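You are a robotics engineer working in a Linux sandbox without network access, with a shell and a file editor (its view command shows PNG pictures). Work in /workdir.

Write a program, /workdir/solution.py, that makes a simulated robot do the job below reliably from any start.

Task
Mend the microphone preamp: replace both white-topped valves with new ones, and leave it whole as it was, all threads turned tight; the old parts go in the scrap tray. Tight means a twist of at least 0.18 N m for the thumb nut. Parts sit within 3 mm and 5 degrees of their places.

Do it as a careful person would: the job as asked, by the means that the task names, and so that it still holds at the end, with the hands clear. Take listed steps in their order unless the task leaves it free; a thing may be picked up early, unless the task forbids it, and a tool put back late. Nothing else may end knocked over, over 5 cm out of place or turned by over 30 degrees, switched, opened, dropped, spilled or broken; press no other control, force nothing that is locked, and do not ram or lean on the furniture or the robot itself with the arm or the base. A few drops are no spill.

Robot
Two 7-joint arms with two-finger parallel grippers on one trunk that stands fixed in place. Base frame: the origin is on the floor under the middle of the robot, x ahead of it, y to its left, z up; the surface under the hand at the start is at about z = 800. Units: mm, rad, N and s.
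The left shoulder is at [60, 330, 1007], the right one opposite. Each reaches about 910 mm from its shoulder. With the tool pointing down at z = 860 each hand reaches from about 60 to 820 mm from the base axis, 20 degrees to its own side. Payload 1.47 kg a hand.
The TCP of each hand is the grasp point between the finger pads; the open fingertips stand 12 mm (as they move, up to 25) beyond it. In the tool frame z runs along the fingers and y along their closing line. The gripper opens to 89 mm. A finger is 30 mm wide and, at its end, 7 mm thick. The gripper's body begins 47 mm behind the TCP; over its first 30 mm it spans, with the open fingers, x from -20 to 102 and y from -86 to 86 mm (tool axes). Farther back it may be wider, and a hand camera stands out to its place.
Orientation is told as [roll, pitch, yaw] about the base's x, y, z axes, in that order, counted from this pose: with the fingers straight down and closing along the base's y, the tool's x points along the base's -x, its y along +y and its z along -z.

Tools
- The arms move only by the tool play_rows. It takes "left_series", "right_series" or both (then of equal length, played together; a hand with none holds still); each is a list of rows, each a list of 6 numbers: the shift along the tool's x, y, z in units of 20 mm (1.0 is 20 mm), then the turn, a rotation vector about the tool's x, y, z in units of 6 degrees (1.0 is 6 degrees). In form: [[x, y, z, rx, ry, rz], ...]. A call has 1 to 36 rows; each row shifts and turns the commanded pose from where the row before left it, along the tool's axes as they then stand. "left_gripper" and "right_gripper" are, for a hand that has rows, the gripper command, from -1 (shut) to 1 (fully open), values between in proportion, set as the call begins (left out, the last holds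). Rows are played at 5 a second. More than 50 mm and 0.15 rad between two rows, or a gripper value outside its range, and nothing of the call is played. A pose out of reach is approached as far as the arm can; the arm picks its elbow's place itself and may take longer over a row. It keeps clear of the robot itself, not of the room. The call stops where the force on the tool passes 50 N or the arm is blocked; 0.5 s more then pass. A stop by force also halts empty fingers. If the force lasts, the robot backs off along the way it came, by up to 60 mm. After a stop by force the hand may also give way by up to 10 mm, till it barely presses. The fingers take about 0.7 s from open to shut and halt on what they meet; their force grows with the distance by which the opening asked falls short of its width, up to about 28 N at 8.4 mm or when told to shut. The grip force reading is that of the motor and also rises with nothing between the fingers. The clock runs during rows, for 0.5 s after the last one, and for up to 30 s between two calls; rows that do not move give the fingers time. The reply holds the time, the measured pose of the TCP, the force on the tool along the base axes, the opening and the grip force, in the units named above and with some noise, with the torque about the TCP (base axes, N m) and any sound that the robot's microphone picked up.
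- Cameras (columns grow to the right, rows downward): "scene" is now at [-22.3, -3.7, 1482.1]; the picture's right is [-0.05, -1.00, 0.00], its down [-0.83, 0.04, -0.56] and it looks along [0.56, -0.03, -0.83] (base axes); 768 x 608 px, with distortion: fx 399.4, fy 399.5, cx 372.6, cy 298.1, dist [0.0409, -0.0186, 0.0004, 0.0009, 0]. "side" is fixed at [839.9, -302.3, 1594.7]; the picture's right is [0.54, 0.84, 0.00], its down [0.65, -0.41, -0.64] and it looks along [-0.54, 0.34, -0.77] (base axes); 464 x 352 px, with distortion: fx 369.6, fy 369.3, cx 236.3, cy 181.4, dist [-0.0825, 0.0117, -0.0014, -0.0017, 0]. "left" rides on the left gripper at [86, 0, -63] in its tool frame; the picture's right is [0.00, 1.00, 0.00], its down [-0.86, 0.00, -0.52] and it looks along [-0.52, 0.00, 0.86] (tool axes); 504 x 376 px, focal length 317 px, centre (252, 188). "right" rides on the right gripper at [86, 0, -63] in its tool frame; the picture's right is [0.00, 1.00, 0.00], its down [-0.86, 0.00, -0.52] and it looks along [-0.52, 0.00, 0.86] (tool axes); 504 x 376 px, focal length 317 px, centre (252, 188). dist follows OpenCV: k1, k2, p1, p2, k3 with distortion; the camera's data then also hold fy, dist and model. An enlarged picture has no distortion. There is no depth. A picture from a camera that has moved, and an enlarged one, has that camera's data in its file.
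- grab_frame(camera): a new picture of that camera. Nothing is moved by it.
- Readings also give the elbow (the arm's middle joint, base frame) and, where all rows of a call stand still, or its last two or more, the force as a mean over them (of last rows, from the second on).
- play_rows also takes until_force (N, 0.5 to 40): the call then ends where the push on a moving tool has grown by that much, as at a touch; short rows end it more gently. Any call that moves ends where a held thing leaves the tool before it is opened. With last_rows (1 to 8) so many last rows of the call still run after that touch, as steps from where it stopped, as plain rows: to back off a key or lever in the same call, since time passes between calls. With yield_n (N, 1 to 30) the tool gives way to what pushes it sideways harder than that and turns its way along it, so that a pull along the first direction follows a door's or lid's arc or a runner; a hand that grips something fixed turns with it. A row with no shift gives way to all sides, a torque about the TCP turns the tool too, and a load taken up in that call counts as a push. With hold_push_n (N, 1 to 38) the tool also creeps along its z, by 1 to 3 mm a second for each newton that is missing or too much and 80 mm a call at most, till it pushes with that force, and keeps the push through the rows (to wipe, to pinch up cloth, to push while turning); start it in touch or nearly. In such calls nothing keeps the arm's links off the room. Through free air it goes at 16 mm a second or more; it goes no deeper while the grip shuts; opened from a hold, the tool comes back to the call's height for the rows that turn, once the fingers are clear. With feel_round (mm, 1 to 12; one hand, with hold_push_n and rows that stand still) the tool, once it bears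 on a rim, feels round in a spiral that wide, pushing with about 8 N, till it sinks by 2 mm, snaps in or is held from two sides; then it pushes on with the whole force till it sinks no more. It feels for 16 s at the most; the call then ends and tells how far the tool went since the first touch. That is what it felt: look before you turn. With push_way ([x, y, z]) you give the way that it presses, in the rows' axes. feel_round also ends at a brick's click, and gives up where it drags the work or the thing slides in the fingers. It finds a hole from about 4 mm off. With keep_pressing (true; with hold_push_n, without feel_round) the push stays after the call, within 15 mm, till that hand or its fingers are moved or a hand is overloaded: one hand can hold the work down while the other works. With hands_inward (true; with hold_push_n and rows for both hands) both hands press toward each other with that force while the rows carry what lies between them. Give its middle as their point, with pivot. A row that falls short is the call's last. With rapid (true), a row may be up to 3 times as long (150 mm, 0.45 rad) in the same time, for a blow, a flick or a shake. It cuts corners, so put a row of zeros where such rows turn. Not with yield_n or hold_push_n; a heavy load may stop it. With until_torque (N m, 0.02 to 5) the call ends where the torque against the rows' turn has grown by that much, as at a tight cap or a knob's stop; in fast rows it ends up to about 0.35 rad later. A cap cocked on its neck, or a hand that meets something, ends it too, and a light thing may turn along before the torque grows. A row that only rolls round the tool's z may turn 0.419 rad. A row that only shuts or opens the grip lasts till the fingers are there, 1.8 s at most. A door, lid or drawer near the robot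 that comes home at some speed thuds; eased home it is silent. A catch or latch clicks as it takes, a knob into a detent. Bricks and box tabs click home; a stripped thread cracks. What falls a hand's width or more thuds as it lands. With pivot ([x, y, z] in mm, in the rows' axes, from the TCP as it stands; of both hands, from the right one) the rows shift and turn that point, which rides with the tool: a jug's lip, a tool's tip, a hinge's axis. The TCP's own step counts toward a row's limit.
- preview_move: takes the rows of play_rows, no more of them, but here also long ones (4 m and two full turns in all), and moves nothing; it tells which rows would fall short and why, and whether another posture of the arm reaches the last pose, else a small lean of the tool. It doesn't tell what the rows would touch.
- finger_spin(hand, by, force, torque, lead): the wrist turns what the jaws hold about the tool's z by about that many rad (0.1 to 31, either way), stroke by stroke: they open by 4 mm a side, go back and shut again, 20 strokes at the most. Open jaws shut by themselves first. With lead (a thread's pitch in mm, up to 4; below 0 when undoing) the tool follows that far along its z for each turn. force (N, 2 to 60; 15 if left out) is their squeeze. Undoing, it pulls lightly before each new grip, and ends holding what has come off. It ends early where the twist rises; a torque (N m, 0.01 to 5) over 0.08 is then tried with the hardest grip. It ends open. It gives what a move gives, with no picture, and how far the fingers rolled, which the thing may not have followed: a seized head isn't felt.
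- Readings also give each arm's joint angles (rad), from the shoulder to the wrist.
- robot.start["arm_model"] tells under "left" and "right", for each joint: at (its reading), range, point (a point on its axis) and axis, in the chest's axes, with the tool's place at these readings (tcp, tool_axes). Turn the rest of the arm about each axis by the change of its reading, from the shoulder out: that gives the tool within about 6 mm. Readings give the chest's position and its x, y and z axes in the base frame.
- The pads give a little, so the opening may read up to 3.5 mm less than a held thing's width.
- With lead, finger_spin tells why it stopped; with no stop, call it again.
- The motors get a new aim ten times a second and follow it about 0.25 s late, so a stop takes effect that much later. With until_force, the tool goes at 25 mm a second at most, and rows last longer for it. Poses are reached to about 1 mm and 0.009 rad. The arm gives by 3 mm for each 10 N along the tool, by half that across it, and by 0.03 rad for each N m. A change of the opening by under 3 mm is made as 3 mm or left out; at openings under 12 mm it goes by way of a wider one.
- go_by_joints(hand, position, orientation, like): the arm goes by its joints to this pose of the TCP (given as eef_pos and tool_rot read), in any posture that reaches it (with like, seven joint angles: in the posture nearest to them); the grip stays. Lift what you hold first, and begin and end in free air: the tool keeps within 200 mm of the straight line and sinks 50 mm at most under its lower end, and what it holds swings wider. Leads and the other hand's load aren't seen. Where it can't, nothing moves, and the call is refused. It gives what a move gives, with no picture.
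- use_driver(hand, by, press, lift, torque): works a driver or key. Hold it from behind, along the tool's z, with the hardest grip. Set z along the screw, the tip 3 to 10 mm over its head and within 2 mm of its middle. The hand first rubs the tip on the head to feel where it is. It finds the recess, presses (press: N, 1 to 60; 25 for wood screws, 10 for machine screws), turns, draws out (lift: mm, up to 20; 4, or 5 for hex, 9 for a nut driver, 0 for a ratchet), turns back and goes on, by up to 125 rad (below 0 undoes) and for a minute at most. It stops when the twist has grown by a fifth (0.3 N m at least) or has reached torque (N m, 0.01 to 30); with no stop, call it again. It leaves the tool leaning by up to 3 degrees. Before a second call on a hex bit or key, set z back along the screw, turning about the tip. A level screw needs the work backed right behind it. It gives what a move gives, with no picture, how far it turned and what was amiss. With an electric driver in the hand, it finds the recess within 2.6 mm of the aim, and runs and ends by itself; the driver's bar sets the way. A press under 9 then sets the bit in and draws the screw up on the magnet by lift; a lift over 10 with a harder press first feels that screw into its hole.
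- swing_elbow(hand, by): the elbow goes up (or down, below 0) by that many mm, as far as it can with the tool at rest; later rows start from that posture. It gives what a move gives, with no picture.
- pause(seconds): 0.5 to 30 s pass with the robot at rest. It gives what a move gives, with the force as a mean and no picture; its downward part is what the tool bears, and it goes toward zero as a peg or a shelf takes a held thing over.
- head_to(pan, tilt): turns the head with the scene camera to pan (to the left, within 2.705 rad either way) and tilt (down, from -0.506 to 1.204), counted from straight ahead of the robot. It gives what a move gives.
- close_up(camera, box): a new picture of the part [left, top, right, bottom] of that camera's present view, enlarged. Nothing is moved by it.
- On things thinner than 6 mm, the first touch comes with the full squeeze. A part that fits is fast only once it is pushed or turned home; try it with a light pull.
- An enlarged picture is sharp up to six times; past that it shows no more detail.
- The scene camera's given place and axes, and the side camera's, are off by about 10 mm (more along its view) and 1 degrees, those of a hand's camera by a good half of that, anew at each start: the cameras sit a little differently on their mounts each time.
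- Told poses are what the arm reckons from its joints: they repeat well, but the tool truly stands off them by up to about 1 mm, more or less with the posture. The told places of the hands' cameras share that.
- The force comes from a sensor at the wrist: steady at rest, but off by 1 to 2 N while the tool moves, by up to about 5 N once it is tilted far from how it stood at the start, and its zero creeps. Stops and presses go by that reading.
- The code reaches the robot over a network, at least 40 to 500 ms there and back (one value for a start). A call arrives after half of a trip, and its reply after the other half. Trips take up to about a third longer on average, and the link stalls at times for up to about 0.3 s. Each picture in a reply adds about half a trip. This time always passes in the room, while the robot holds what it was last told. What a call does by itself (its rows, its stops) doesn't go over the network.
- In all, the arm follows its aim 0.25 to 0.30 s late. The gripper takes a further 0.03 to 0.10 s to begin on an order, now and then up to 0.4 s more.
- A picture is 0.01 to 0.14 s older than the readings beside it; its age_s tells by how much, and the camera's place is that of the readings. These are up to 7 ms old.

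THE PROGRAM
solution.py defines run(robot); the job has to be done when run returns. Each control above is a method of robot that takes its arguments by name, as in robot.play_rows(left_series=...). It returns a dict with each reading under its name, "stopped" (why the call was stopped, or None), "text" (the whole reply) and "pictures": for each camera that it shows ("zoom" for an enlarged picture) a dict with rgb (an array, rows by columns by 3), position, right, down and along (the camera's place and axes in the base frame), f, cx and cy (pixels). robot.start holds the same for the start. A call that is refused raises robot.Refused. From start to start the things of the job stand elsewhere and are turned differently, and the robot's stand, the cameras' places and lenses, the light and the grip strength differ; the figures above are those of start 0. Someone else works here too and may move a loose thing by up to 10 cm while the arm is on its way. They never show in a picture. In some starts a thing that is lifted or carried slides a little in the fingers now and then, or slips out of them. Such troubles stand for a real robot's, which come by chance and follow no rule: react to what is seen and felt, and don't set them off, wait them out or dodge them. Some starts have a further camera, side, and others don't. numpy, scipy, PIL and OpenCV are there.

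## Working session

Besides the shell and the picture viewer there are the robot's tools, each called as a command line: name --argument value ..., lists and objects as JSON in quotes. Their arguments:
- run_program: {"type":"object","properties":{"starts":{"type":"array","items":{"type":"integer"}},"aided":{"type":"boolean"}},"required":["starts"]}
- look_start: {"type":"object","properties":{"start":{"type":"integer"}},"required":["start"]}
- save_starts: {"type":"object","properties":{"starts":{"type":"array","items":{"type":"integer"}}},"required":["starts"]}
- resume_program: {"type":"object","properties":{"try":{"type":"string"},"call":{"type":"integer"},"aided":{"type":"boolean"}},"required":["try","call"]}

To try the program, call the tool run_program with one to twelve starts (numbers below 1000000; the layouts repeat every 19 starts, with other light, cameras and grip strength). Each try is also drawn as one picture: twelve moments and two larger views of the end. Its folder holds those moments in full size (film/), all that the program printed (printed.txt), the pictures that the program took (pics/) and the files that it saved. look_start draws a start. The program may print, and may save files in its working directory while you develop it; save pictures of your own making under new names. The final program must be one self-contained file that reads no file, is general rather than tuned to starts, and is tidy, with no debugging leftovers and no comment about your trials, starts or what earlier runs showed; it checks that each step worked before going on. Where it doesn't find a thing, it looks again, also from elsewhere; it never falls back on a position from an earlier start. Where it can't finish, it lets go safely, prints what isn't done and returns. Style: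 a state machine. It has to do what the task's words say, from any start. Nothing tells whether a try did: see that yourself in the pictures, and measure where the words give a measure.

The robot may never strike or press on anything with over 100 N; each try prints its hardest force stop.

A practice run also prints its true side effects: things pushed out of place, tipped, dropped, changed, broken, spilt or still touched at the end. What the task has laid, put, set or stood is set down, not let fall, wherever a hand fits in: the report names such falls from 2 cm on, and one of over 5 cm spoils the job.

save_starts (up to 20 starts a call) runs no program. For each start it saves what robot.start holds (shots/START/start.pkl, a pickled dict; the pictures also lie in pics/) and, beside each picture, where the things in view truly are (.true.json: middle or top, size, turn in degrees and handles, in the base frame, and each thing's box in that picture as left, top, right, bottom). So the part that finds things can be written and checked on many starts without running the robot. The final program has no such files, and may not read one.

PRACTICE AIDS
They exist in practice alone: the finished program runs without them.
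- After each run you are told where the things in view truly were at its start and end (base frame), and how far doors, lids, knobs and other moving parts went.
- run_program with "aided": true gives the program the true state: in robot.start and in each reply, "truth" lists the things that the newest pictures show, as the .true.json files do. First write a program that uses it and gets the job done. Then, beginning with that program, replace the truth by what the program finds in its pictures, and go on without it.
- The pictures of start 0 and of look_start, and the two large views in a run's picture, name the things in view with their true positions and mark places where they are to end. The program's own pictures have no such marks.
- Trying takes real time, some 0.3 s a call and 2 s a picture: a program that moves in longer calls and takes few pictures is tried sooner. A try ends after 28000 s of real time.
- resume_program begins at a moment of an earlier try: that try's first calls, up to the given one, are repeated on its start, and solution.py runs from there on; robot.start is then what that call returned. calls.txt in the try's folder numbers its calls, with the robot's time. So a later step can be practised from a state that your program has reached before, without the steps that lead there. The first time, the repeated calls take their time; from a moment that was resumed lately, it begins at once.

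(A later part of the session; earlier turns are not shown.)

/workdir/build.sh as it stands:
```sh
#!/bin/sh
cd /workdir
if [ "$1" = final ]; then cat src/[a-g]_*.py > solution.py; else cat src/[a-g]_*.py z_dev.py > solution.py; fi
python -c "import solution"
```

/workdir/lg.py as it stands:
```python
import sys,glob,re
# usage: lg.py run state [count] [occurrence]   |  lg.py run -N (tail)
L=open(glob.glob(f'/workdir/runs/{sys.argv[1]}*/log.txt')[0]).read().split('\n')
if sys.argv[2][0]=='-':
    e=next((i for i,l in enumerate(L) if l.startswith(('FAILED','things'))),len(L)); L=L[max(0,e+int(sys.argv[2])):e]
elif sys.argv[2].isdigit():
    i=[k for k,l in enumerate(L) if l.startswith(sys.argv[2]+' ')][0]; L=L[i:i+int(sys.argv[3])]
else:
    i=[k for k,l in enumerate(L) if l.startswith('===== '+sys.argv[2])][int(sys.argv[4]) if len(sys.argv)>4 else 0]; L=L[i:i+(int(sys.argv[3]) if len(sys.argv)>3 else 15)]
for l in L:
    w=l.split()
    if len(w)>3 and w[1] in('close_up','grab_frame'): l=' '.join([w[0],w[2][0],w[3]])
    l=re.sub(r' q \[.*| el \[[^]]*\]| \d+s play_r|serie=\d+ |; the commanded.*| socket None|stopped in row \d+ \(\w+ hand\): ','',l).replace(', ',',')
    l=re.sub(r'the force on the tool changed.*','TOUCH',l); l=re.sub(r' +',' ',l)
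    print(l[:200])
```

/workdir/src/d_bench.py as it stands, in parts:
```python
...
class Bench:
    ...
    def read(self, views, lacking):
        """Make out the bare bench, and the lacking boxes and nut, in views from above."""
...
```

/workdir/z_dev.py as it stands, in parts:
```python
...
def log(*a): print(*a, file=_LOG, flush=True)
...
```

run_program --starts '[164,165,166,167,168,169,170,171,172,149]' --aided true

```text
start 164: the program ran to its end; ended at 1182 s after 418 calls; force stops 0; side effects: none; picture: runs/058_start164/film.png
truly, at the start (base frame, mm): microphone preamp middle [415.0, -19.0, 869.0], turned -180.0 degrees; valve guard middle [415.0, 6.0, 889.0], turned -180.0 degrees; silver-topped valve middle [592.0, 26.0, 811.0], turned -91.0 degrees; silver-topped valve middle [590.0, 93.0, 811.0], turned 32.0 degrees; silver-topped valve middle [346.0, 6.0, 884.0], turned -180.0 degrees; thumb nut middle [415.0, 6.0, 934.0], turned -180.0 degrees; white-topped valve middle [388.0, 6.0, 884.0], turned -180.0 degrees; scrap tray top [355.0, 120.0, 803.0], turned 180.0 degrees; soldering iron middle [352.0, -252.0, 841.0], turned -90.0 degrees; circuit board middle [510.0, -170.0, 850.0], turned -180.0 degrees; soldering iron rest middle [350.0, -250.0, 825.0], turned -90.0 degrees; soldering iron cord middle [297.0, -220.0, 809.0]; circuit board holder middle [510.0, -170.0, 823.0], turned -180.0 degrees; scrap tray middle [355.0, 120.0, 815.0], turned 180.0 degrees; solder wire reel middle [540.0, -268.0, 831.0], turned -90.0 degrees; tip temperature knob middle [352.0, -401.0, 846.0], turned to 0.0 degrees (shut 0.0, open 270.0)
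truly, at the end (base frame, mm): microphone preamp middle [415.0, -18.0, 869.0], turned 180.0 degrees; valve guard middle [415.0, 6.0, 889.0], turned -180.0 degrees; silver-topped valve middle [388.0, 6.0, 884.0], turned 179.0 degrees; silver-topped valve middle [484.0, 6.0, 884.0], turned 168.0 degrees; silver-topped valve middle [346.0, 6.0, 884.0], turned 180.0 degrees; thumb nut middle [415.0, 6.0, 934.0], turned 62.0 degrees; white-topped valve middle [329.0, 121.0, 814.0], turned -44.0 degrees; white-topped valve middle [375.0, 115.0, 814.0], turned 150.0 degrees; scrap tray top [355.0, 120.0, 803.0], turned -180.0 degrees; soldering iron middle [352.0, -252.0, 841.0], turned -90.0 degrees; soldering iron cord middle [297.0, -220.0, 809.0]; soldering iron rest middle [350.0, -250.0, 825.0], turned -90.0 degrees; tip temperature knob middle [352.0, -401.0, 846.0], turned to 0.0 degrees (shut 0.0, open 270.0); soldering station power switch middle [420.0, -399.0, 841.0], turned to -0.0 degrees (shut 0.0, open 48.0); soldering station middle [380.0, -480.0, 857.0], turned -180.0 degrees; circuit board middle [510.0, -170.0, 850.0], turned -180.0 degrees
truly, parts that move: tip temperature knob turns from 0 (shut) to 270 (open) degrees: 0 at the start, 0 to 0 on the way, 0 at the end; lead tester test button slides from 0 (shut) to 3 (open) mm: -0 at the start, -0 to -0 on the way, -0 at the end; soldering station power switch turns from 0 (shut) to 48 (open) degrees: -0 at the start, -0 to -0 on the way, -0 at the end
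The preamp is mended.

start 165: the program ran to its end; ended at 1301 s after 431 calls; force stops 0; side effects: none; picture: runs/058_start165/film.png
truly, at the start (base frame, mm): microphone preamp middle [515.0, -69.0, 869.0], turned 180.0 degrees; valve guard middle [515.0, -44.0, 889.0], turned 180.0 degrees; silver-topped valve middle [698.0, 93.0, 811.0], turned 106.0 degrees; silver-topped valve middle [542.0, -44.0, 884.0], turned 180.0 degrees; silver-topped valve middle [620.0, 132.0, 811.0], turned 141.0 degrees; silver-topped valve middle [446.0, -44.0, 884.0], turned 180.0 degrees; thumb nut middle [515.0, -44.0, 934.0], turned 180.0 degrees; white-topped valve middle [584.0, -44.0, 884.0], turned 180.0 degrees; white-topped valve middle [488.0, -44.0, 884.0], turned 180.0 degrees; scrap tray top [455.0, 70.0, 803.0], turned 180.0 degrees; soldering iron middle [452.0, -302.0, 841.0], turned -90.0 degrees; soldering iron cord middle [397.0, -270.0, 809.0]; soldering iron rest middle [450.0, -300.0, 825.0], turned -90.0 degrees; scrap tray middle [455.0, 70.0, 815.0], turned 180.0 degrees; circuit board middle [610.0, -220.0, 850.0], turned 180.0 degrees; circuit board holder middle [610.0, -220.0, 823.0], turned 180.0 degrees
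truly, at the end (base frame, mm): microphone preamp middle [515.0, -68.0, 869.0], turned 180.0 degrees; valve guard middle [515.0, -43.0, 889.0], turned -180.0 degrees; silver-topped valve middle [488.0, -44.0, 884.0], turned -180.0 degrees; silver-topped valve middle [584.0, -44.0, 884.0], turned 166.0 degrees; silver-topped valve middle [446.0, -44.0, 884.0], turned 180.0 degrees; thumb nut middle [515.0, -44.0, 934.0], turned -100.0 degrees; white-topped valve middle [479.0, 71.0, 814.0], turned 0.0 degrees; white-topped valve middle [432.0, 64.0, 814.0], turned 165.0 degrees; scrap tray top [455.0, 70.0, 803.0], turned -180.0 degrees; soldering iron cord middle [397.0, -270.0, 809.0]; soldering iron middle [452.0, -302.0, 841.0], turned -90.0 degrees; soldering iron rest middle [450.0, -300.0, 825.0], turned -90.0 degrees; tip temperature knob middle [452.0, -451.0, 846.0], turned to 0.0 degrees (shut 0.0, open 270.0); soldering station power switch middle [520.0, -449.0, 841.0], turned to -0.0 degrees (shut 0.0, open 48.0); soldering station middle [480.0, -530.0, 857.0], turned 180.0 degrees
truly, parts that move: lead tester test button slides from 0 (shut) to 3 (open) mm: -0 at the start, -0 to -0 on the way, -0 at the end; tip temperature knob turns from 0 (shut) to 270 (open) degrees: 0 at the start, 0 to 0 on the way, 0 at the end; soldering station power switch turns from 0 (shut) to 48 (open) degrees: -0 at the start, -0 to -0 on the way, -0 at the end
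fetch_guard: the guard slipped from the fingers
The preamp is mended.

start 166: the program ran to its end; ended at 1547 s after 493 calls; force stops 0; side effects: none; picture: runs/058_start166/film.png
truly, at the start (base frame, mm): microphone preamp middle [453.0, -2.0, 869.0], turned 180.0 degrees; valve guard middle [453.0, 22.0, 889.0], turned 180.0 degrees; silver-topped valve middle [620.0, 105.0, 811.0], turned 83.0 degrees; silver-topped valve middle [484.0, 99.0, 811.0], turned 131.0 degrees; silver-topped valve middle [384.0, 23.0, 884.0], turned 180.0 degrees; thumb nut middle [453.0, 22.0, 934.0], turned 180.0 degrees; scrap tray top [394.0, 137.0, 803.0], turned 180.0 degrees; soldering iron middle [402.0, -252.0, 841.0], turned -90.0 degrees; soldering iron cord middle [347.0, -220.0, 809.0]; soldering iron rest middle [400.0, -250.0, 825.0], turned -90.0 degrees; circuit board middle [560.0, -170.0, 850.0], turned -180.0 degrees; scrap tray middle [394.0, 137.0, 815.0], turned 180.0 degrees; circuit board holder middle [560.0, -170.0, 823.0], turned -180.0 degrees; tip temperature knob middle [402.0, -401.0, 846.0], turned to 0.0 degrees (shut 0.0, open 270.0); soldering station power switch middle [470.0, -399.0, 841.0], turned to -0.0 degrees (shut 0.0, open 48.0); solder wire reel middle [590.0, -268.0, 831.0], turned -90.0 degrees
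truly, at the end (base frame, mm): microphone preamp middle [453.0, -2.0, 869.0], turned 180.0 degrees; valve guard middle [454.0, 23.0, 889.0], turned 180.0 degrees; silver-topped valve middle [426.0, 23.0, 884.0], turned 179.0 degrees; silver-topped valve middle [522.0, 22.0, 884.0], turned -160.0 degrees; thumb nut middle [453.0, 23.0, 934.0], turned -41.0 degrees; white-topped valve middle [415.0, 130.0, 814.0], turned 149.0 degrees; white-topped valve middle [371.0, 133.0, 814.0], turned 149.0 degrees; scrap tray top [394.0, 137.0, 803.0], turned 180.0 degrees; soldering iron middle [402.0, -252.0, 841.0], turned -90.0 degrees; soldering iron cord middle [347.0, -220.0, 809.0]; soldering iron rest middle [400.0, -250.0, 825.0], turned -90.0 degrees; tip temperature knob middle [402.0, -401.0, 846.0], turned to 0.0 degrees (shut 0.0, open 270.0); soldering station power switch middle [470.0, -399.0, 841.0], turned to -0.0 degrees (shut 0.0, open 48.0); soldering station middle [430.0, -480.0, 857.0], turned -180.0 degrees; scrap tray middle [394.0, 137.0, 815.0], turned 180.0 degrees; circuit board middle [560.0, -170.0, 850.0], turned -180.0 degrees
truly, parts that move: tip temperature knob turns from 0 (shut) to 270 (open) degrees: 0 at the start, 0 to 0 on the way, 0 at the end; soldering station power switch turns from 0 (shut) to 48 (open) degrees: -0 at the start, -0 to -0 on the way, -0 at the end; lead tester test button slides from 0 (shut) to 3 (open) mm: -0 at the start, -0 to -0 on the way, -0 at the end
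fetch_nut: the nut was not between the fingers
The preamp is mended.

start 167: the program ran to its end; ended at 1379 s after 420 calls; force stops 0; side effects: none; picture: runs/058_start167/film.png
truly, at the start (base frame, mm): microphone preamp middle [409.0, -62.0, 869.0], turned 178.0 degrees; valve guard middle [410.0, -37.0, 889.0], turned 178.0 degrees; silver-topped valve middle [571.0, -72.0, 811.0], turned 37.0 degrees; silver-topped valve middle [437.0, -38.0, 884.0], turned 178.0 degrees; silver-topped valve middle [580.0, 75.0, 811.0], turned -5.0 degrees; silver-topped valve middle [341.0, -35.0, 884.0], turned 178.0 degrees; thumb nut middle [410.0, -37.0, 934.0], turned 178.0 degrees; white-topped valve middle [383.0, -36.0, 884.0], turned 178.0 degrees; scrap tray top [355.0, 70.0, 803.0], turned 180.0 degrees; soldering iron middle [352.0, -302.0, 841.0], turned -90.0 degrees; scrap tray middle [355.0, 70.0, 815.0], turned 180.0 degrees; circuit board middle [510.0, -220.0, 850.0], turned 180.0 degrees; valve holder middle [519.0, 98.0, 808.0], turned -178.0 degrees; soldering iron cord middle [297.0, -270.0, 809.0]; soldering iron rest middle [350.0, -300.0, 825.0], turned -90.0 degrees; circuit board holder middle [510.0, -220.0, 823.0], turned 180.0 degrees
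truly, at the end (base frame, mm): microphone preamp middle [409.0, -61.0, 869.0], turned 178.0 degrees; valve guard middle [410.0, -36.0, 889.0], turned 178.0 degrees; silver-topped valve middle [383.0, -36.0, 884.0], turned -171.0 degrees; silver-topped valve middle [479.0, -39.0, 884.0], turned 177.0 degrees; silver-topped valve middle [341.0, -35.0, 884.0], turned 178.0 degrees; thumb nut middle [410.0, -37.0, 934.0], turned 104.0 degrees; white-topped valve middle [332.0, 69.0, 814.0], turned 135.0 degrees; white-topped valve middle [374.0, 76.0, 814.0], turned -2.0 degrees; scrap tray top [355.0, 70.0, 803.0], turned -180.0 degrees; soldering iron middle [352.0, -302.0, 841.0], turned -90.0 degrees; soldering iron cord middle [297.0, -270.0, 809.0]; soldering iron rest middle [350.0, -300.0, 825.0], turned -90.0 degrees; tip temperature knob middle [352.0, -451.0, 846.0], turned to 0.0 degrees (shut 0.0, open 270.0); soldering station power switch middle [420.0, -449.0, 841.0], turned to -0.0 degrees (shut 0.0, open 48.0); soldering station middle [380.0, -530.0, 857.0], turned 180.0 degrees; circuit board middle [510.0, -220.0, 850.0], turned 180.0 degrees
truly, parts that move: tip temperature knob turns from 0 (shut) to 270 (open) degrees: 0 at the start, 0 to 0 on the way, 0 at the end; lead tester test button slides from 0 (shut) to 3 (open) mm: -0 at the start, -0 to -0 on the way, -0 at the end; soldering station power switch turns from 0 (shut) to 48 (open) degrees: -0 at the start, -0 to -0 on the way, -0 at the end
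The preamp is mended.

start 168: the program ran to its end; ended at 1361 s after 439 calls; force stops 0; side effects: none; picture: runs/058_start168/film.png
truly, at the start (base frame, mm): microphone preamp middle [565.0, -119.0, 869.0], turned 180.0 degrees; valve guard middle [565.0, -94.0, 889.0], turned 180.0 degrees; silver-topped valve middle [727.0, 88.0, 811.0], turned -22.0 degrees; silver-topped valve middle [592.0, -94.0, 884.0], turned 180.0 degrees; silver-topped valve middle [633.0, 49.0, 810.0], turned 57.0 degrees; silver-topped valve middle [496.0, -94.0, 884.0], turned 180.0 degrees; thumb nut middle [565.0, -94.0, 934.0], turned 180.0 degrees; white-topped valve middle [538.0, -94.0, 884.0], turned 180.0 degrees; scrap tray top [505.0, 20.0, 803.0], turned 180.0 degrees; scrap tray middle [505.0, 20.0, 815.0], turned 180.0 degrees; soldering iron middle [502.0, -352.0, 841.0], turned -90.0 degrees; soldering iron cord middle [447.0, -320.0, 809.0]; soldering iron rest middle [500.0, -350.0, 825.0], turned -90.0 degrees
truly, at the end (base frame, mm): microphone preamp middle [565.0, -119.0, 869.0], turned -180.0 degrees; valve guard middle [565.0, -94.0, 889.0], turned 180.0 degrees; silver-topped valve middle [538.0, -94.0, 884.0], turned 180.0 degrees; silver-topped valve middle [634.0, -94.0, 884.0], turned -165.0 degrees; silver-topped valve middle [496.0, -94.0, 884.0], turned -180.0 degrees; thumb nut middle [565.0, -94.0, 934.0], turned -171.0 degrees; white-topped valve middle [526.0, 19.0, 814.0], turned 16.0 degrees; white-topped valve middle [476.0, 13.0, 814.0], turned -14.0 degrees; scrap tray top [505.0, 20.0, 803.0], turned 180.0 degrees; soldering iron cord middle [447.0, -320.0, 809.0]; soldering iron middle [502.0,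 -352.0, 841.0], turned -90.0 degrees; soldering iron rest middle [500.0, -350.0, 825.0], turned -90.0 degrees; tip temperature knob middle [502.0, -501.0, 846.0], turned to 0.0 degrees (shut 0.0, open 270.0)
truly, parts that move: lead tester test button slides from 0 (shut) to 3 (open) mm: -0 at the start, -0 to -0 on the way, -0 at the end; tip temperature knob turns from 0 (shut) to 270 (open) degrees: 0 at the start, 0 to 0 on the way, 0 at the end; soldering station power switch turns from 0 (shut) to 48 (open) degrees: -0 at the start, -0 to -0 on the way, -0 at the end
The preamp is mended.

start 169: the program ran to its end; ended at 1192 s after 399 calls; force stops 0; side effects: none; picture: runs/058_start169/film.png
truly, at the start (base frame, mm): microphone preamp middle [400.0, -12.0, 869.0], turned 178.0 degrees; valve guard middle [401.0, 12.0, 889.0], turned 178.0 degrees; silver-topped valve middle [615.0, 143.0, 811.0], turned 127.0 degrees; silver-topped valve middle [561.0, 24.0, 811.0], turned 72.0 degrees; silver-topped valve middle [332.0, 14.0, 884.0], turned 178.0 degrees; thumb nut middle [401.0, 12.0, 934.0], turned 178.0 degrees; scrap tray top [355.0, 120.0, 803.0], turned 180.0 degrees; scrap tray middle [355.0, 120.0, 815.0], turned 180.0 degrees; soldering iron middle [352.0, -252.0, 841.0], turned -90.0 degrees; circuit board middle [510.0, -170.0, 850.0], turned 180.0 degrees; soldering iron rest middle [350.0, -250.0, 825.0], turned -90.0 degrees; soldering iron cord middle [297.0, -220.0, 809.0]; circuit board holder middle [510.0, -170.0, 823.0], turned 180.0 degrees; valve holder middle [548.0, 125.0, 808.0], turned 176.0 degrees; solder wire reel middle [540.0, -268.0, 831.0], turned -90.0 degrees; tip temperature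 knob middle [352.0, -401.0, 846.0], turned to 0.0 degrees (shut 0.0, open 270.0)
truly, at the end (base frame, mm): microphone preamp middle [400.0, -12.0, 869.0], turned 178.0 degrees; valve guard middle [400.0, 13.0, 889.0], turned 178.0 degrees; silver-topped valve middle [373.0, 13.0, 884.0], turned 178.0 degrees; silver-topped valve middle [469.0, 10.0, 884.0], turned -171.0 degrees; silver-topped valve middle [331.0, 14.0, 884.0], turned 178.0 degrees; thumb nut middle [400.0, 12.0, 934.0], turned -34.0 degrees; white-topped valve middle [328.0, 119.0, 814.0], turned -45.0 degrees; white-topped valve middle [373.0, 112.0, 814.0], turned -29.0 degrees; scrap tray top [355.0, 120.0, 803.0], turned -180.0 degrees; soldering iron middle [352.0, -252.0, 841.0], turned -90.0 degrees; soldering iron cord middle [297.0, -220.0, 809.0]; soldering iron rest middle [350.0, -250.0, 825.0], turned -90.0 degrees; tip temperature knob middle [352.0, -401.0, 846.0], turned to 0.0 degrees (shut 0.0, open 270.0); soldering station power switch middle [420.0, -399.0, 841.0], turned to -0.0 degrees (shut 0.0, open 48.0); soldering station middle [380.0, -480.0, 857.0], turned 180.0 degrees; circuit board middle [510.0, -170.0, 850.0], turned 180.0 degrees
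truly, parts that move: tip temperature knob turns from 0 (shut) to 270 (open) degrees: 0 at the start, 0 to 0 on the way, 0 at the end; soldering station power switch turns from 0 (shut) to 48 (open) degrees: -0 at the start, -0 to -0 on the way, -0 at the end; lead tester test button slides from 0 (shut) to 3 (open) mm: -0 at the start, -0 to -0 on the way, -0 at the end
The preamp is mended.

start 170: the program ran to its end; ended at 1271 s after 486 calls; force stops 0; side effects: none; picture: runs/058_start170/film.png
truly, at the start (base frame, mm): microphone preamp middle [526.0, -126.0, 869.0], turned -176.0 degrees; valve guard middle [525.0, -102.0, 889.0], turned -176.0 degrees; silver-topped valve middle [553.0, 58.0, 811.0], turned 2.0 degrees; silver-topped valve middle [551.0, -100.0, 884.0], turned -176.0 degrees; silver-topped valve middle [654.0, -4.0, 810.0], turned -25.0 degrees; silver-topped valve middle [456.0, -107.0, 884.0], turned -176.0 degrees; thumb nut middle [525.0, -102.0, 934.0], turned -176.0 degrees; white-topped valve middle [498.0, -104.0, 884.0], turned -176.0 degrees; scrap tray top [405.0, 20.0, 803.0], turned 180.0 degrees; soldering iron middle [402.0, -352.0, 841.0], turned -90.0 degrees; soldering iron cord middle [347.0, -320.0, 809.0]; scrap tray middle [405.0, 20.0, 815.0], turned 180.0 degrees; soldering iron rest middle [400.0, -350.0, 825.0], turned -90.0 degrees; circuit board middle [560.0, -270.0, 850.0], turned 180.0 degrees; circuit board holder middle [560.0, -270.0, 823.0], turned 180.0 degrees; valve holder middle [584.0, -1.0, 808.0], turned 178.0 degrees
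truly, at the end (base frame, mm): microphone preamp middle [526.0, -126.0, 869.0], turned -175.0 degrees; valve guard middle [524.0, -101.0, 889.0], turned -175.0 degrees; silver-topped valve middle [498.0, -104.0, 884.0], turned -161.0 degrees; silver-topped valve middle [593.0, -96.0, 884.0], turned -161.0 degrees; thumb nut middle [524.0, -101.0, 934.0], turned -94.0 degrees; white-topped valve middle [432.0, 13.0, 814.0], turned -165.0 degrees; white-topped valve middle [375.0, 16.0, 814.0], turned -30.0 degrees; scrap tray top [405.0, 20.0, 803.0], turned 180.0 degrees; soldering iron middle [402.0, -352.0, 841.0], turned -90.0 degrees; soldering iron cord middle [347.0, -320.0, 809.0]; soldering iron rest middle [400.0, -350.0, 825.0], turned -90.0 degrees; tip temperature knob middle [402.0, -501.0, 846.0], turned to 0.0 degrees (shut 0.0, open 270.0); soldering station power switch middle [470.0, -499.0, 841.0], turned to -0.0 degrees (shut 0.0, open 48.0); soldering station middle [430.0, -580.0, 857.0], turned 180.0 degrees; circuit board middle [560.0, -270.0, 850.0], turned 180.0 degrees; circuit board holder middle [560.0, -270.0, 823.0], turned 180.0 degrees
truly, parts that move: tip temperature knob turns from 0 (shut) to 270 (open) degrees: 0 at the start, 0 to 0 on the way, 0 at the end; lead tester test button slides from 0 (shut) to 3 (open) mm: -0 at the start, -0 to -0 on the way, -0 at the end; soldering station power switch turns from 0 (shut) to 48 (open) degrees: -0 at the start, -0 to -0 on the way, -0 at the end
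fetch_valve: the valve was not between the fingers
The preamp is mended.

start 171: the program ran to its end; ended at 1085 s after 434 calls; force stops 0; side effects: none; picture: runs/058_start171/film.png
truly, at the start (base frame, mm): microphone preamp middle [387.0, -68.0, 869.0], turned -180.0 degrees; valve guard middle [387.0, -44.0, 889.0], turned -180.0 degrees; silver-topped valve middle [485.0, 115.0, 811.0], turned 18.0 degrees; silver-topped valve middle [657.0, 7.0, 811.0], turned -14.0 degrees; silver-topped valve middle [318.0, -44.0, 884.0], turned -180.0 degrees; thumb nut middle [387.0, -44.0, 934.0], turned -180.0 degrees; white-topped valve middle [360.0, -44.0, 884.0], turned -180.0 degrees; scrap tray top [355.0, 70.0, 803.0], turned 180.0 degrees; soldering iron middle [352.0, -302.0, 841.0], turned -90.0 degrees; scrap tray middle [355.0, 70.0, 815.0], turned 180.0 degrees; circuit board middle [510.0, -220.0, 850.0], turned 180.0 degrees; soldering iron cord middle [297.0, -270.0, 809.0]; soldering iron rest middle [350.0, -300.0, 825.0], turned -90.0 degrees; circuit board holder middle [510.0, -220.0, 823.0], turned 180.0 degrees; tip temperature knob middle [352.0, -451.0, 846.0], turned to 0.0 degrees (shut 0.0, open 270.0); soldering station power switch middle [420.0, -449.0, 841.0], turned to -0.0 degrees (shut 0.0, open 48.0)
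truly, at the end (base frame, mm): microphone preamp middle [387.0, -68.0, 869.0], turned -180.0 degrees; valve guard middle [386.0, -44.0, 889.0], turned 180.0 degrees; silver-topped valve middle [360.0, -44.0, 884.0], turned -165.0 degrees; silver-topped valve middle [456.0, -44.0, 884.0], turned -170.0 degrees; silver-topped valve middle [318.0, -44.0, 884.0], turned -180.0 degrees; thumb nut middle [387.0, -44.0, 934.0], turned 121.0 degrees; white-topped valve middle [330.0, 70.0, 814.0], turned -46.0 degrees; white-topped valve middle [373.0, 62.0, 814.0], turned -29.0 degrees; scrap tray top [355.0, 70.0, 803.0], turned 180.0 degrees; soldering iron middle [352.0, -302.0, 841.0], turned -90.0 degrees; soldering iron cord middle [297.0, -270.0, 809.0]; soldering iron rest middle [350.0, -300.0, 825.0], turned -90.0 degrees; tip temperature knob middle [352.0, -451.0, 846.0], turned to 0.0 degrees (shut 0.0, open 270.0); soldering station power switch middle [420.0, -449.0, 841.0], turned to -0.0 degrees (shut 0.0, open 48.0); soldering station middle [380.0, -530.0, 857.0], turned 180.0 degrees; circuit board middle [510.0, -220.0, 850.0], turned 180.0 degrees
truly, parts that move: tip temperature knob turns from 0 (shut) to 270 (open) degrees: 0 at the start, 0 to 0 on the way, 0 at the end; soldering station power switch turns from 0 (shut) to 48 (open) degrees: -0 at the start, -0 to -0 on the way, -0 at the end; lead tester test button slides from 0 (shut) to 3 (open) mm: -0 at the start, -0 to -0 on the way, -0 at the end
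stow_guard: the guard found no firm stand
The preamp is mended.

start 172: the program ran to its end; ended at 1172 s after 456 calls; force stops 0; side effects: none; picture: runs/058_start172/film.png
truly, at the start (base frame, mm): microphone preamp middle [515.0, -119.0, 869.0], turned 180.0 degrees; valve guard middle [515.0, -94.0, 889.0], turned 180.0 degrees; silver-topped valve middle [670.0, -5.0, 811.0], turned -92.0 degrees; silver-topped valve middle [567.0, -21.0, 811.0], turned -19.0 degrees; thumb nut middle [515.0, -94.0, 934.0], turned 180.0 degrees; scrap tray top [455.0, 20.0, 803.0], turned 180.0 degrees; scrap tray middle [455.0, 20.0, 815.0], turned 180.0 degrees; soldering iron middle [452.0, -352.0, 841.0], turned -90.0 degrees; soldering iron cord middle [397.0, -320.0, 809.0]; valve holder middle [600.0, 20.0, 808.0], turned 180.0 degrees; soldering iron rest middle [450.0, -350.0, 825.0], turned -90.0 degrees
truly, at the end (base frame, mm): microphone preamp middle [515.0, -118.0, 869.0], turned -180.0 degrees; valve guard middle [515.0, -94.0, 889.0], turned 180.0 degrees; silver-topped valve middle [488.0, -94.0, 884.0], turned 160.0 degrees; silver-topped valve middle [584.0, -94.0, 884.0], turned -180.0 degrees; thumb nut middle [515.0, -94.0, 934.0], turned 164.0 degrees; white-topped valve middle [483.0, 14.0, 814.0], turned -165.0 degrees; white-topped valve middle [428.0, 16.0, 814.0], turned -15.0 degrees; scrap tray top [455.0, 20.0, 803.0], turned 180.0 degrees; soldering iron cord middle [397.0, -320.0, 809.0]; soldering iron middle [452.0, -352.0, 841.0], turned -90.0 degrees; soldering iron rest middle [450.0, -350.0, 825.0], turned -90.0 degrees; tip temperature knob middle [452.0, -501.0, 846.0], turned to 0.0 degrees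 (shut 0.0, open 270.0); soldering station power switch middle [520.0, -499.0, 841.0], turned to -0.0 degrees (shut 0.0, open 48.0); soldering station middle [480.0, -580.0, 857.0], turned 180.0 degrees
truly, parts that move: lead tester test button slides from 0 (shut) to 3 (open) mm: -0 at the start, -0 to -0 on the way, -0 at the end; tip temperature knob turns from 0 (shut) to 270 (open) degrees: 0 at the start, 0 to 0 on the way, 0 at the end; soldering station power switch turns from 0 (shut) to 48 (open) degrees: -0 at the start, -0 to -0 on the way, -0 at the end
The preamp is mended.

start 149: the program ran to its end; ended at 1282 s after 517 calls; force stops 0; side effects: none; picture: runs/058_start149/film.png
truly, at the start (base frame, mm): microphone preamp middle [565.0, -119.0, 869.0], turned 180.0 degrees; valve guard middle [565.0, -94.0, 889.0], turned 180.0 degrees; silver-topped valve middle [727.0, 88.0, 811.0], turned -22.0 degrees; silver-topped valve middle [592.0, -94.0, 884.0], turned 180.0 degrees; silver-topped valve middle [633.0, 49.0, 810.0], turned 57.0 degrees; silver-topped valve middle [496.0, -94.0, 884.0], turned 180.0 degrees; thumb nut middle [565.0, -94.0, 934.0], turned 180.0 degrees; white-topped valve middle [634.0, -94.0, 884.0], turned 180.0 degrees; white-topped valve middle [538.0, -94.0, 884.0], turned 180.0 degrees; scrap tray top [505.0, 20.0, 803.0], turned 180.0 degrees; scrap tray middle [505.0, 20.0, 815.0], turned 180.0 degrees; soldering iron middle [502.0, -352.0, 841.0], turned -90.0 degrees; soldering iron cord middle [447.0, -320.0, 809.0]; soldering iron rest middle [500.0, -350.0, 825.0], turned -90.0 degrees
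truly, at the end (base frame, mm): microphone preamp middle [565.0, -119.0, 869.0], turned -180.0 degrees; valve guard middle [566.0, -95.0, 889.0], turned 180.0 degrees; silver-topped valve middle [538.0, -94.0, 884.0], turned 65.0 degrees; silver-topped valve middle [634.0, -94.0, 884.0], turned -165.0 degrees; thumb nut middle [565.0, -94.0, 934.0], turned 27.0 degrees; white-topped valve middle [527.0, 15.0, 814.0], turned 15.0 degrees; white-topped valve middle [480.0, 21.0, 814.0], turned -15.0 degrees; scrap tray top [505.0, 19.0, 803.0], turned -180.0 degrees; soldering iron cord middle [447.0, -320.0, 809.0]; soldering iron middle [502.0, -352.0, 841.0], turned -90.0 degrees; soldering iron rest middle [500.0, -350.0, 825.0], turned -90.0 degrees; tip temperature knob middle [502.0, -501.0, 846.0], turned to 0.0 degrees (shut 0.0, open 270.0)
truly, parts that move: tip temperature knob turns from 0 (shut) to 270 (open) degrees: 0 at the start, 0 to 0 on the way, 0 at the end; soldering station power switch turns from 0 (shut) to 48 (open) degrees: -0 at the start, -0 to -0 on the way, -0 at the end; lead tester test button slides from 0 (shut) to 3 (open) mm: -0 at the start, -0 to -0 on the way, -0 at the end
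fetch_valve: the valve was not between the fingers
The preamp is mended.
```

```bash
cd /workdir; python lg.py 058_start171 stow_guard 18 | cut -c1-100; cat > t_tr.py <<'EOF'
import sys, glob, re
for f in sorted(glob.glob(f'runs/{sys.argv[1]}*/log.txt')):
    L = open(f).read().split('\n')
    for i, l in enumerate(L):
        if l.startswith('TROUBLE') and ('between' in l or 'way' in l or 'where it was' in l):
            name = 'thumbnut' if 'nut' in l else 'valvegua' if 'guard' in l else 'silverval'
            def last(rng):
                for k in rng:
                    if 'close_up' in L[k] or 'grab_frame' in L[k]:
                        t = [w for w in L[k].split() if w.startswith(name) and ',884]' not in w]
                        if t: return t
            print(f[5:-8], l[8:], last(range(i, 0, -1)), '->', last(range(i, len(L))), re.findall(r'\[.*?\] w \S+', L[i - 2])[:1])
EOF
python t_tr.py 05[78]
```

```text
===== stow_guard call 104 uuuu
105 r [484.6,7.2,1037.5] w 50.8 F [-0.5,0.3,-1.1] 
106 r [583.2,56.5,1009.4] w 50.8 F [-0.1,0.2,-1.8] 
107 r [583.1,56.4,897.5] w 50.8 F [-0.5,0.1,-0.8] 
108 r [583.3,56.2,897.5] w 50.8 F [-0.2,0.2,-1.1] 
109 r force=2.5 [583.7,57.2,893.5] w 50.8 F [-0.7,-0.2,0.2] TOUCH
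110 r force=2.5 [582.7,57.0,893.2] w 50.8 F [0.3,0.3,0.0] TOUCH
111 r [583.5,56.2,917.7] w 50.8 F [0.0,0.3,-1.2] 
TROUBLE the guard found no firm stand
===== recover call 111 uuuu
112 r [583.5,56.7,947.2] w 50.8 F [0.0,0.1,-1.2] 
===== stow_guard call 112 uuuu
113 r [535.0,43.6,967.2] w 50.8 F [-0.1,0.5,-1.0] 
114 r [519.1,39.8,916.6] w 50.8 F [-0.3,0.2,-1.2] 
115 r [519.0,40.1,916.8] w 50.8 F [-0.2,0.2,-1.2] 
116 r force=2.5 [518.5,40.6,893.0] w 50.8 F [-0.5,-0.2,0.4] TOUCH
117 r force=2.5 [518.6,40.6,893.0] w 50.8 F [-0.1,0.0,0.6] TOUCH
118 r gripp=0.48 [518.6,40.7,893.0] w 65.6 F [-0.1,0.2,0.6] 
057_start155 the valve was not between the fingers ['silverval[282,-88,811]y51.0t90'] -> ['silverval[328,-59,811]y122.0t90'] ['[273.8, -99.9, 829.8] w 0.0']
057_start160 the nut is not where it was ['thumbnut[640,16,807]y39.0t0'] -> ['thumbnut[607,-42,807]y99.0t0'] ['[611.1, -43.4, 888.5] w 69.5']
058_start149 the valve was not between the fingers ['silverval[727,88,811]y-22.0t90', 'silverval[633,49,810]y57.0t90'] -> ['silverval[759,45,811]y28.0t90', 'silverval[633,49,810]y57.0t90'] ['[705.6, 96.5, 828.0] w 0.0']
058_start166 the nut was not between the fingers ['thumbnut[695,123,807]y-2.0t0'] -> ['thumbnut[634,124,807]y-2.0t0'] ['[697.3, 125.6, 828.4] w 0.0']
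058_start170 the valve was not between the fingers ['silverval[553,58,811]y2.0t90', 'silverval[654,-4,810]y-25.0t90'] -> ['silverval[613,72,811]y-79.0t90', 'silverval[654,-4,810]y-25.0t90'] ['[527.5, 57.3, 828.4] w 0.0']
```

```bash
cd /workdir; awk 'length>120' src/*.py; ./build.sh final; cp solution.py old/final_059.py; diff old/final_052.py solution.py; python -m pyflakes solution.py 2>&1 | head; grep -n "open(\|pickle\|truth" solution.py
```

```text
909c909
<         self.scrap = NO_POINTS
---
>         self.scrap = self.doubtful = NO_POINTS
1091c1091,1092
<     Its aim is the pose at which it is about to take or put something; aims that failed are shunned."""
---
>     Its aim is the pose at which it is about to take or put something; aims that failed are shunned.
>     Its sag is how far its load is taken to have slid down in the fingers."""
1097a1099
>         self.sag = 0.0
1113,1114c1115,1119
<         points = hand_points(opening)
<         return points if self.load is None else np.vstack([points, self.grip.in_tool(lattice(self.load.size))])
---
>         """Points on the hand and on its load, which may slide down a little on the way."""
>         if self.load is None:
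>             return hand_points(opening)
>         below = UP * (self.sag + 8)
>         return np.vstack([hand_points(opening), self.grip.in_tool(lattice(self.load.size + below) - below)])
1267c1272
<         self.load, self.grip, self.sits_true = thing, grip, True
---
>         self.load, self.grip, self.sits_true, self.sag = thing, grip, True, 0.0
1305,1306c1310,1313
<         """Lower the load till it bears on what is under it, at about that pose."""
<         self.aim = place, axes
---
>         """Lower the load till it bears on what is under it, at about that pose.
> 
>         A touch at another height means that it has slid or that something is there; a try elsewhere tells which."""
>         self.aim, place = (place, axes), place + UP * self.sag
1310c1317,1318
<             self.go(place + UP * 24)
---
>             self.sag = max(self.sag + self.place[2] - place[2], 0.0)
>             self.go(self.aim[0] + UP * (self.sag + 24))
1314a1323
>         self.bench.doubtful = np.vstack([self.bench.doubtful, placed.points()])
1315a1325
>         self.bench.doubtful = NO_POINTS
1493c1503,1506
<     """One of the grips, and the thing as that grip stands it on the bench, away from the points to keep free."""
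---
>     """One of the grips, and the thing as that grip stands it on the bench.
> 
>     If there is room, that is away from the points to keep free, and from where a thing has just failed to stand."""
>     keep_free = np.vstack([keep_free, bench.doubtful])
python3.13: No module named pyflakes
```

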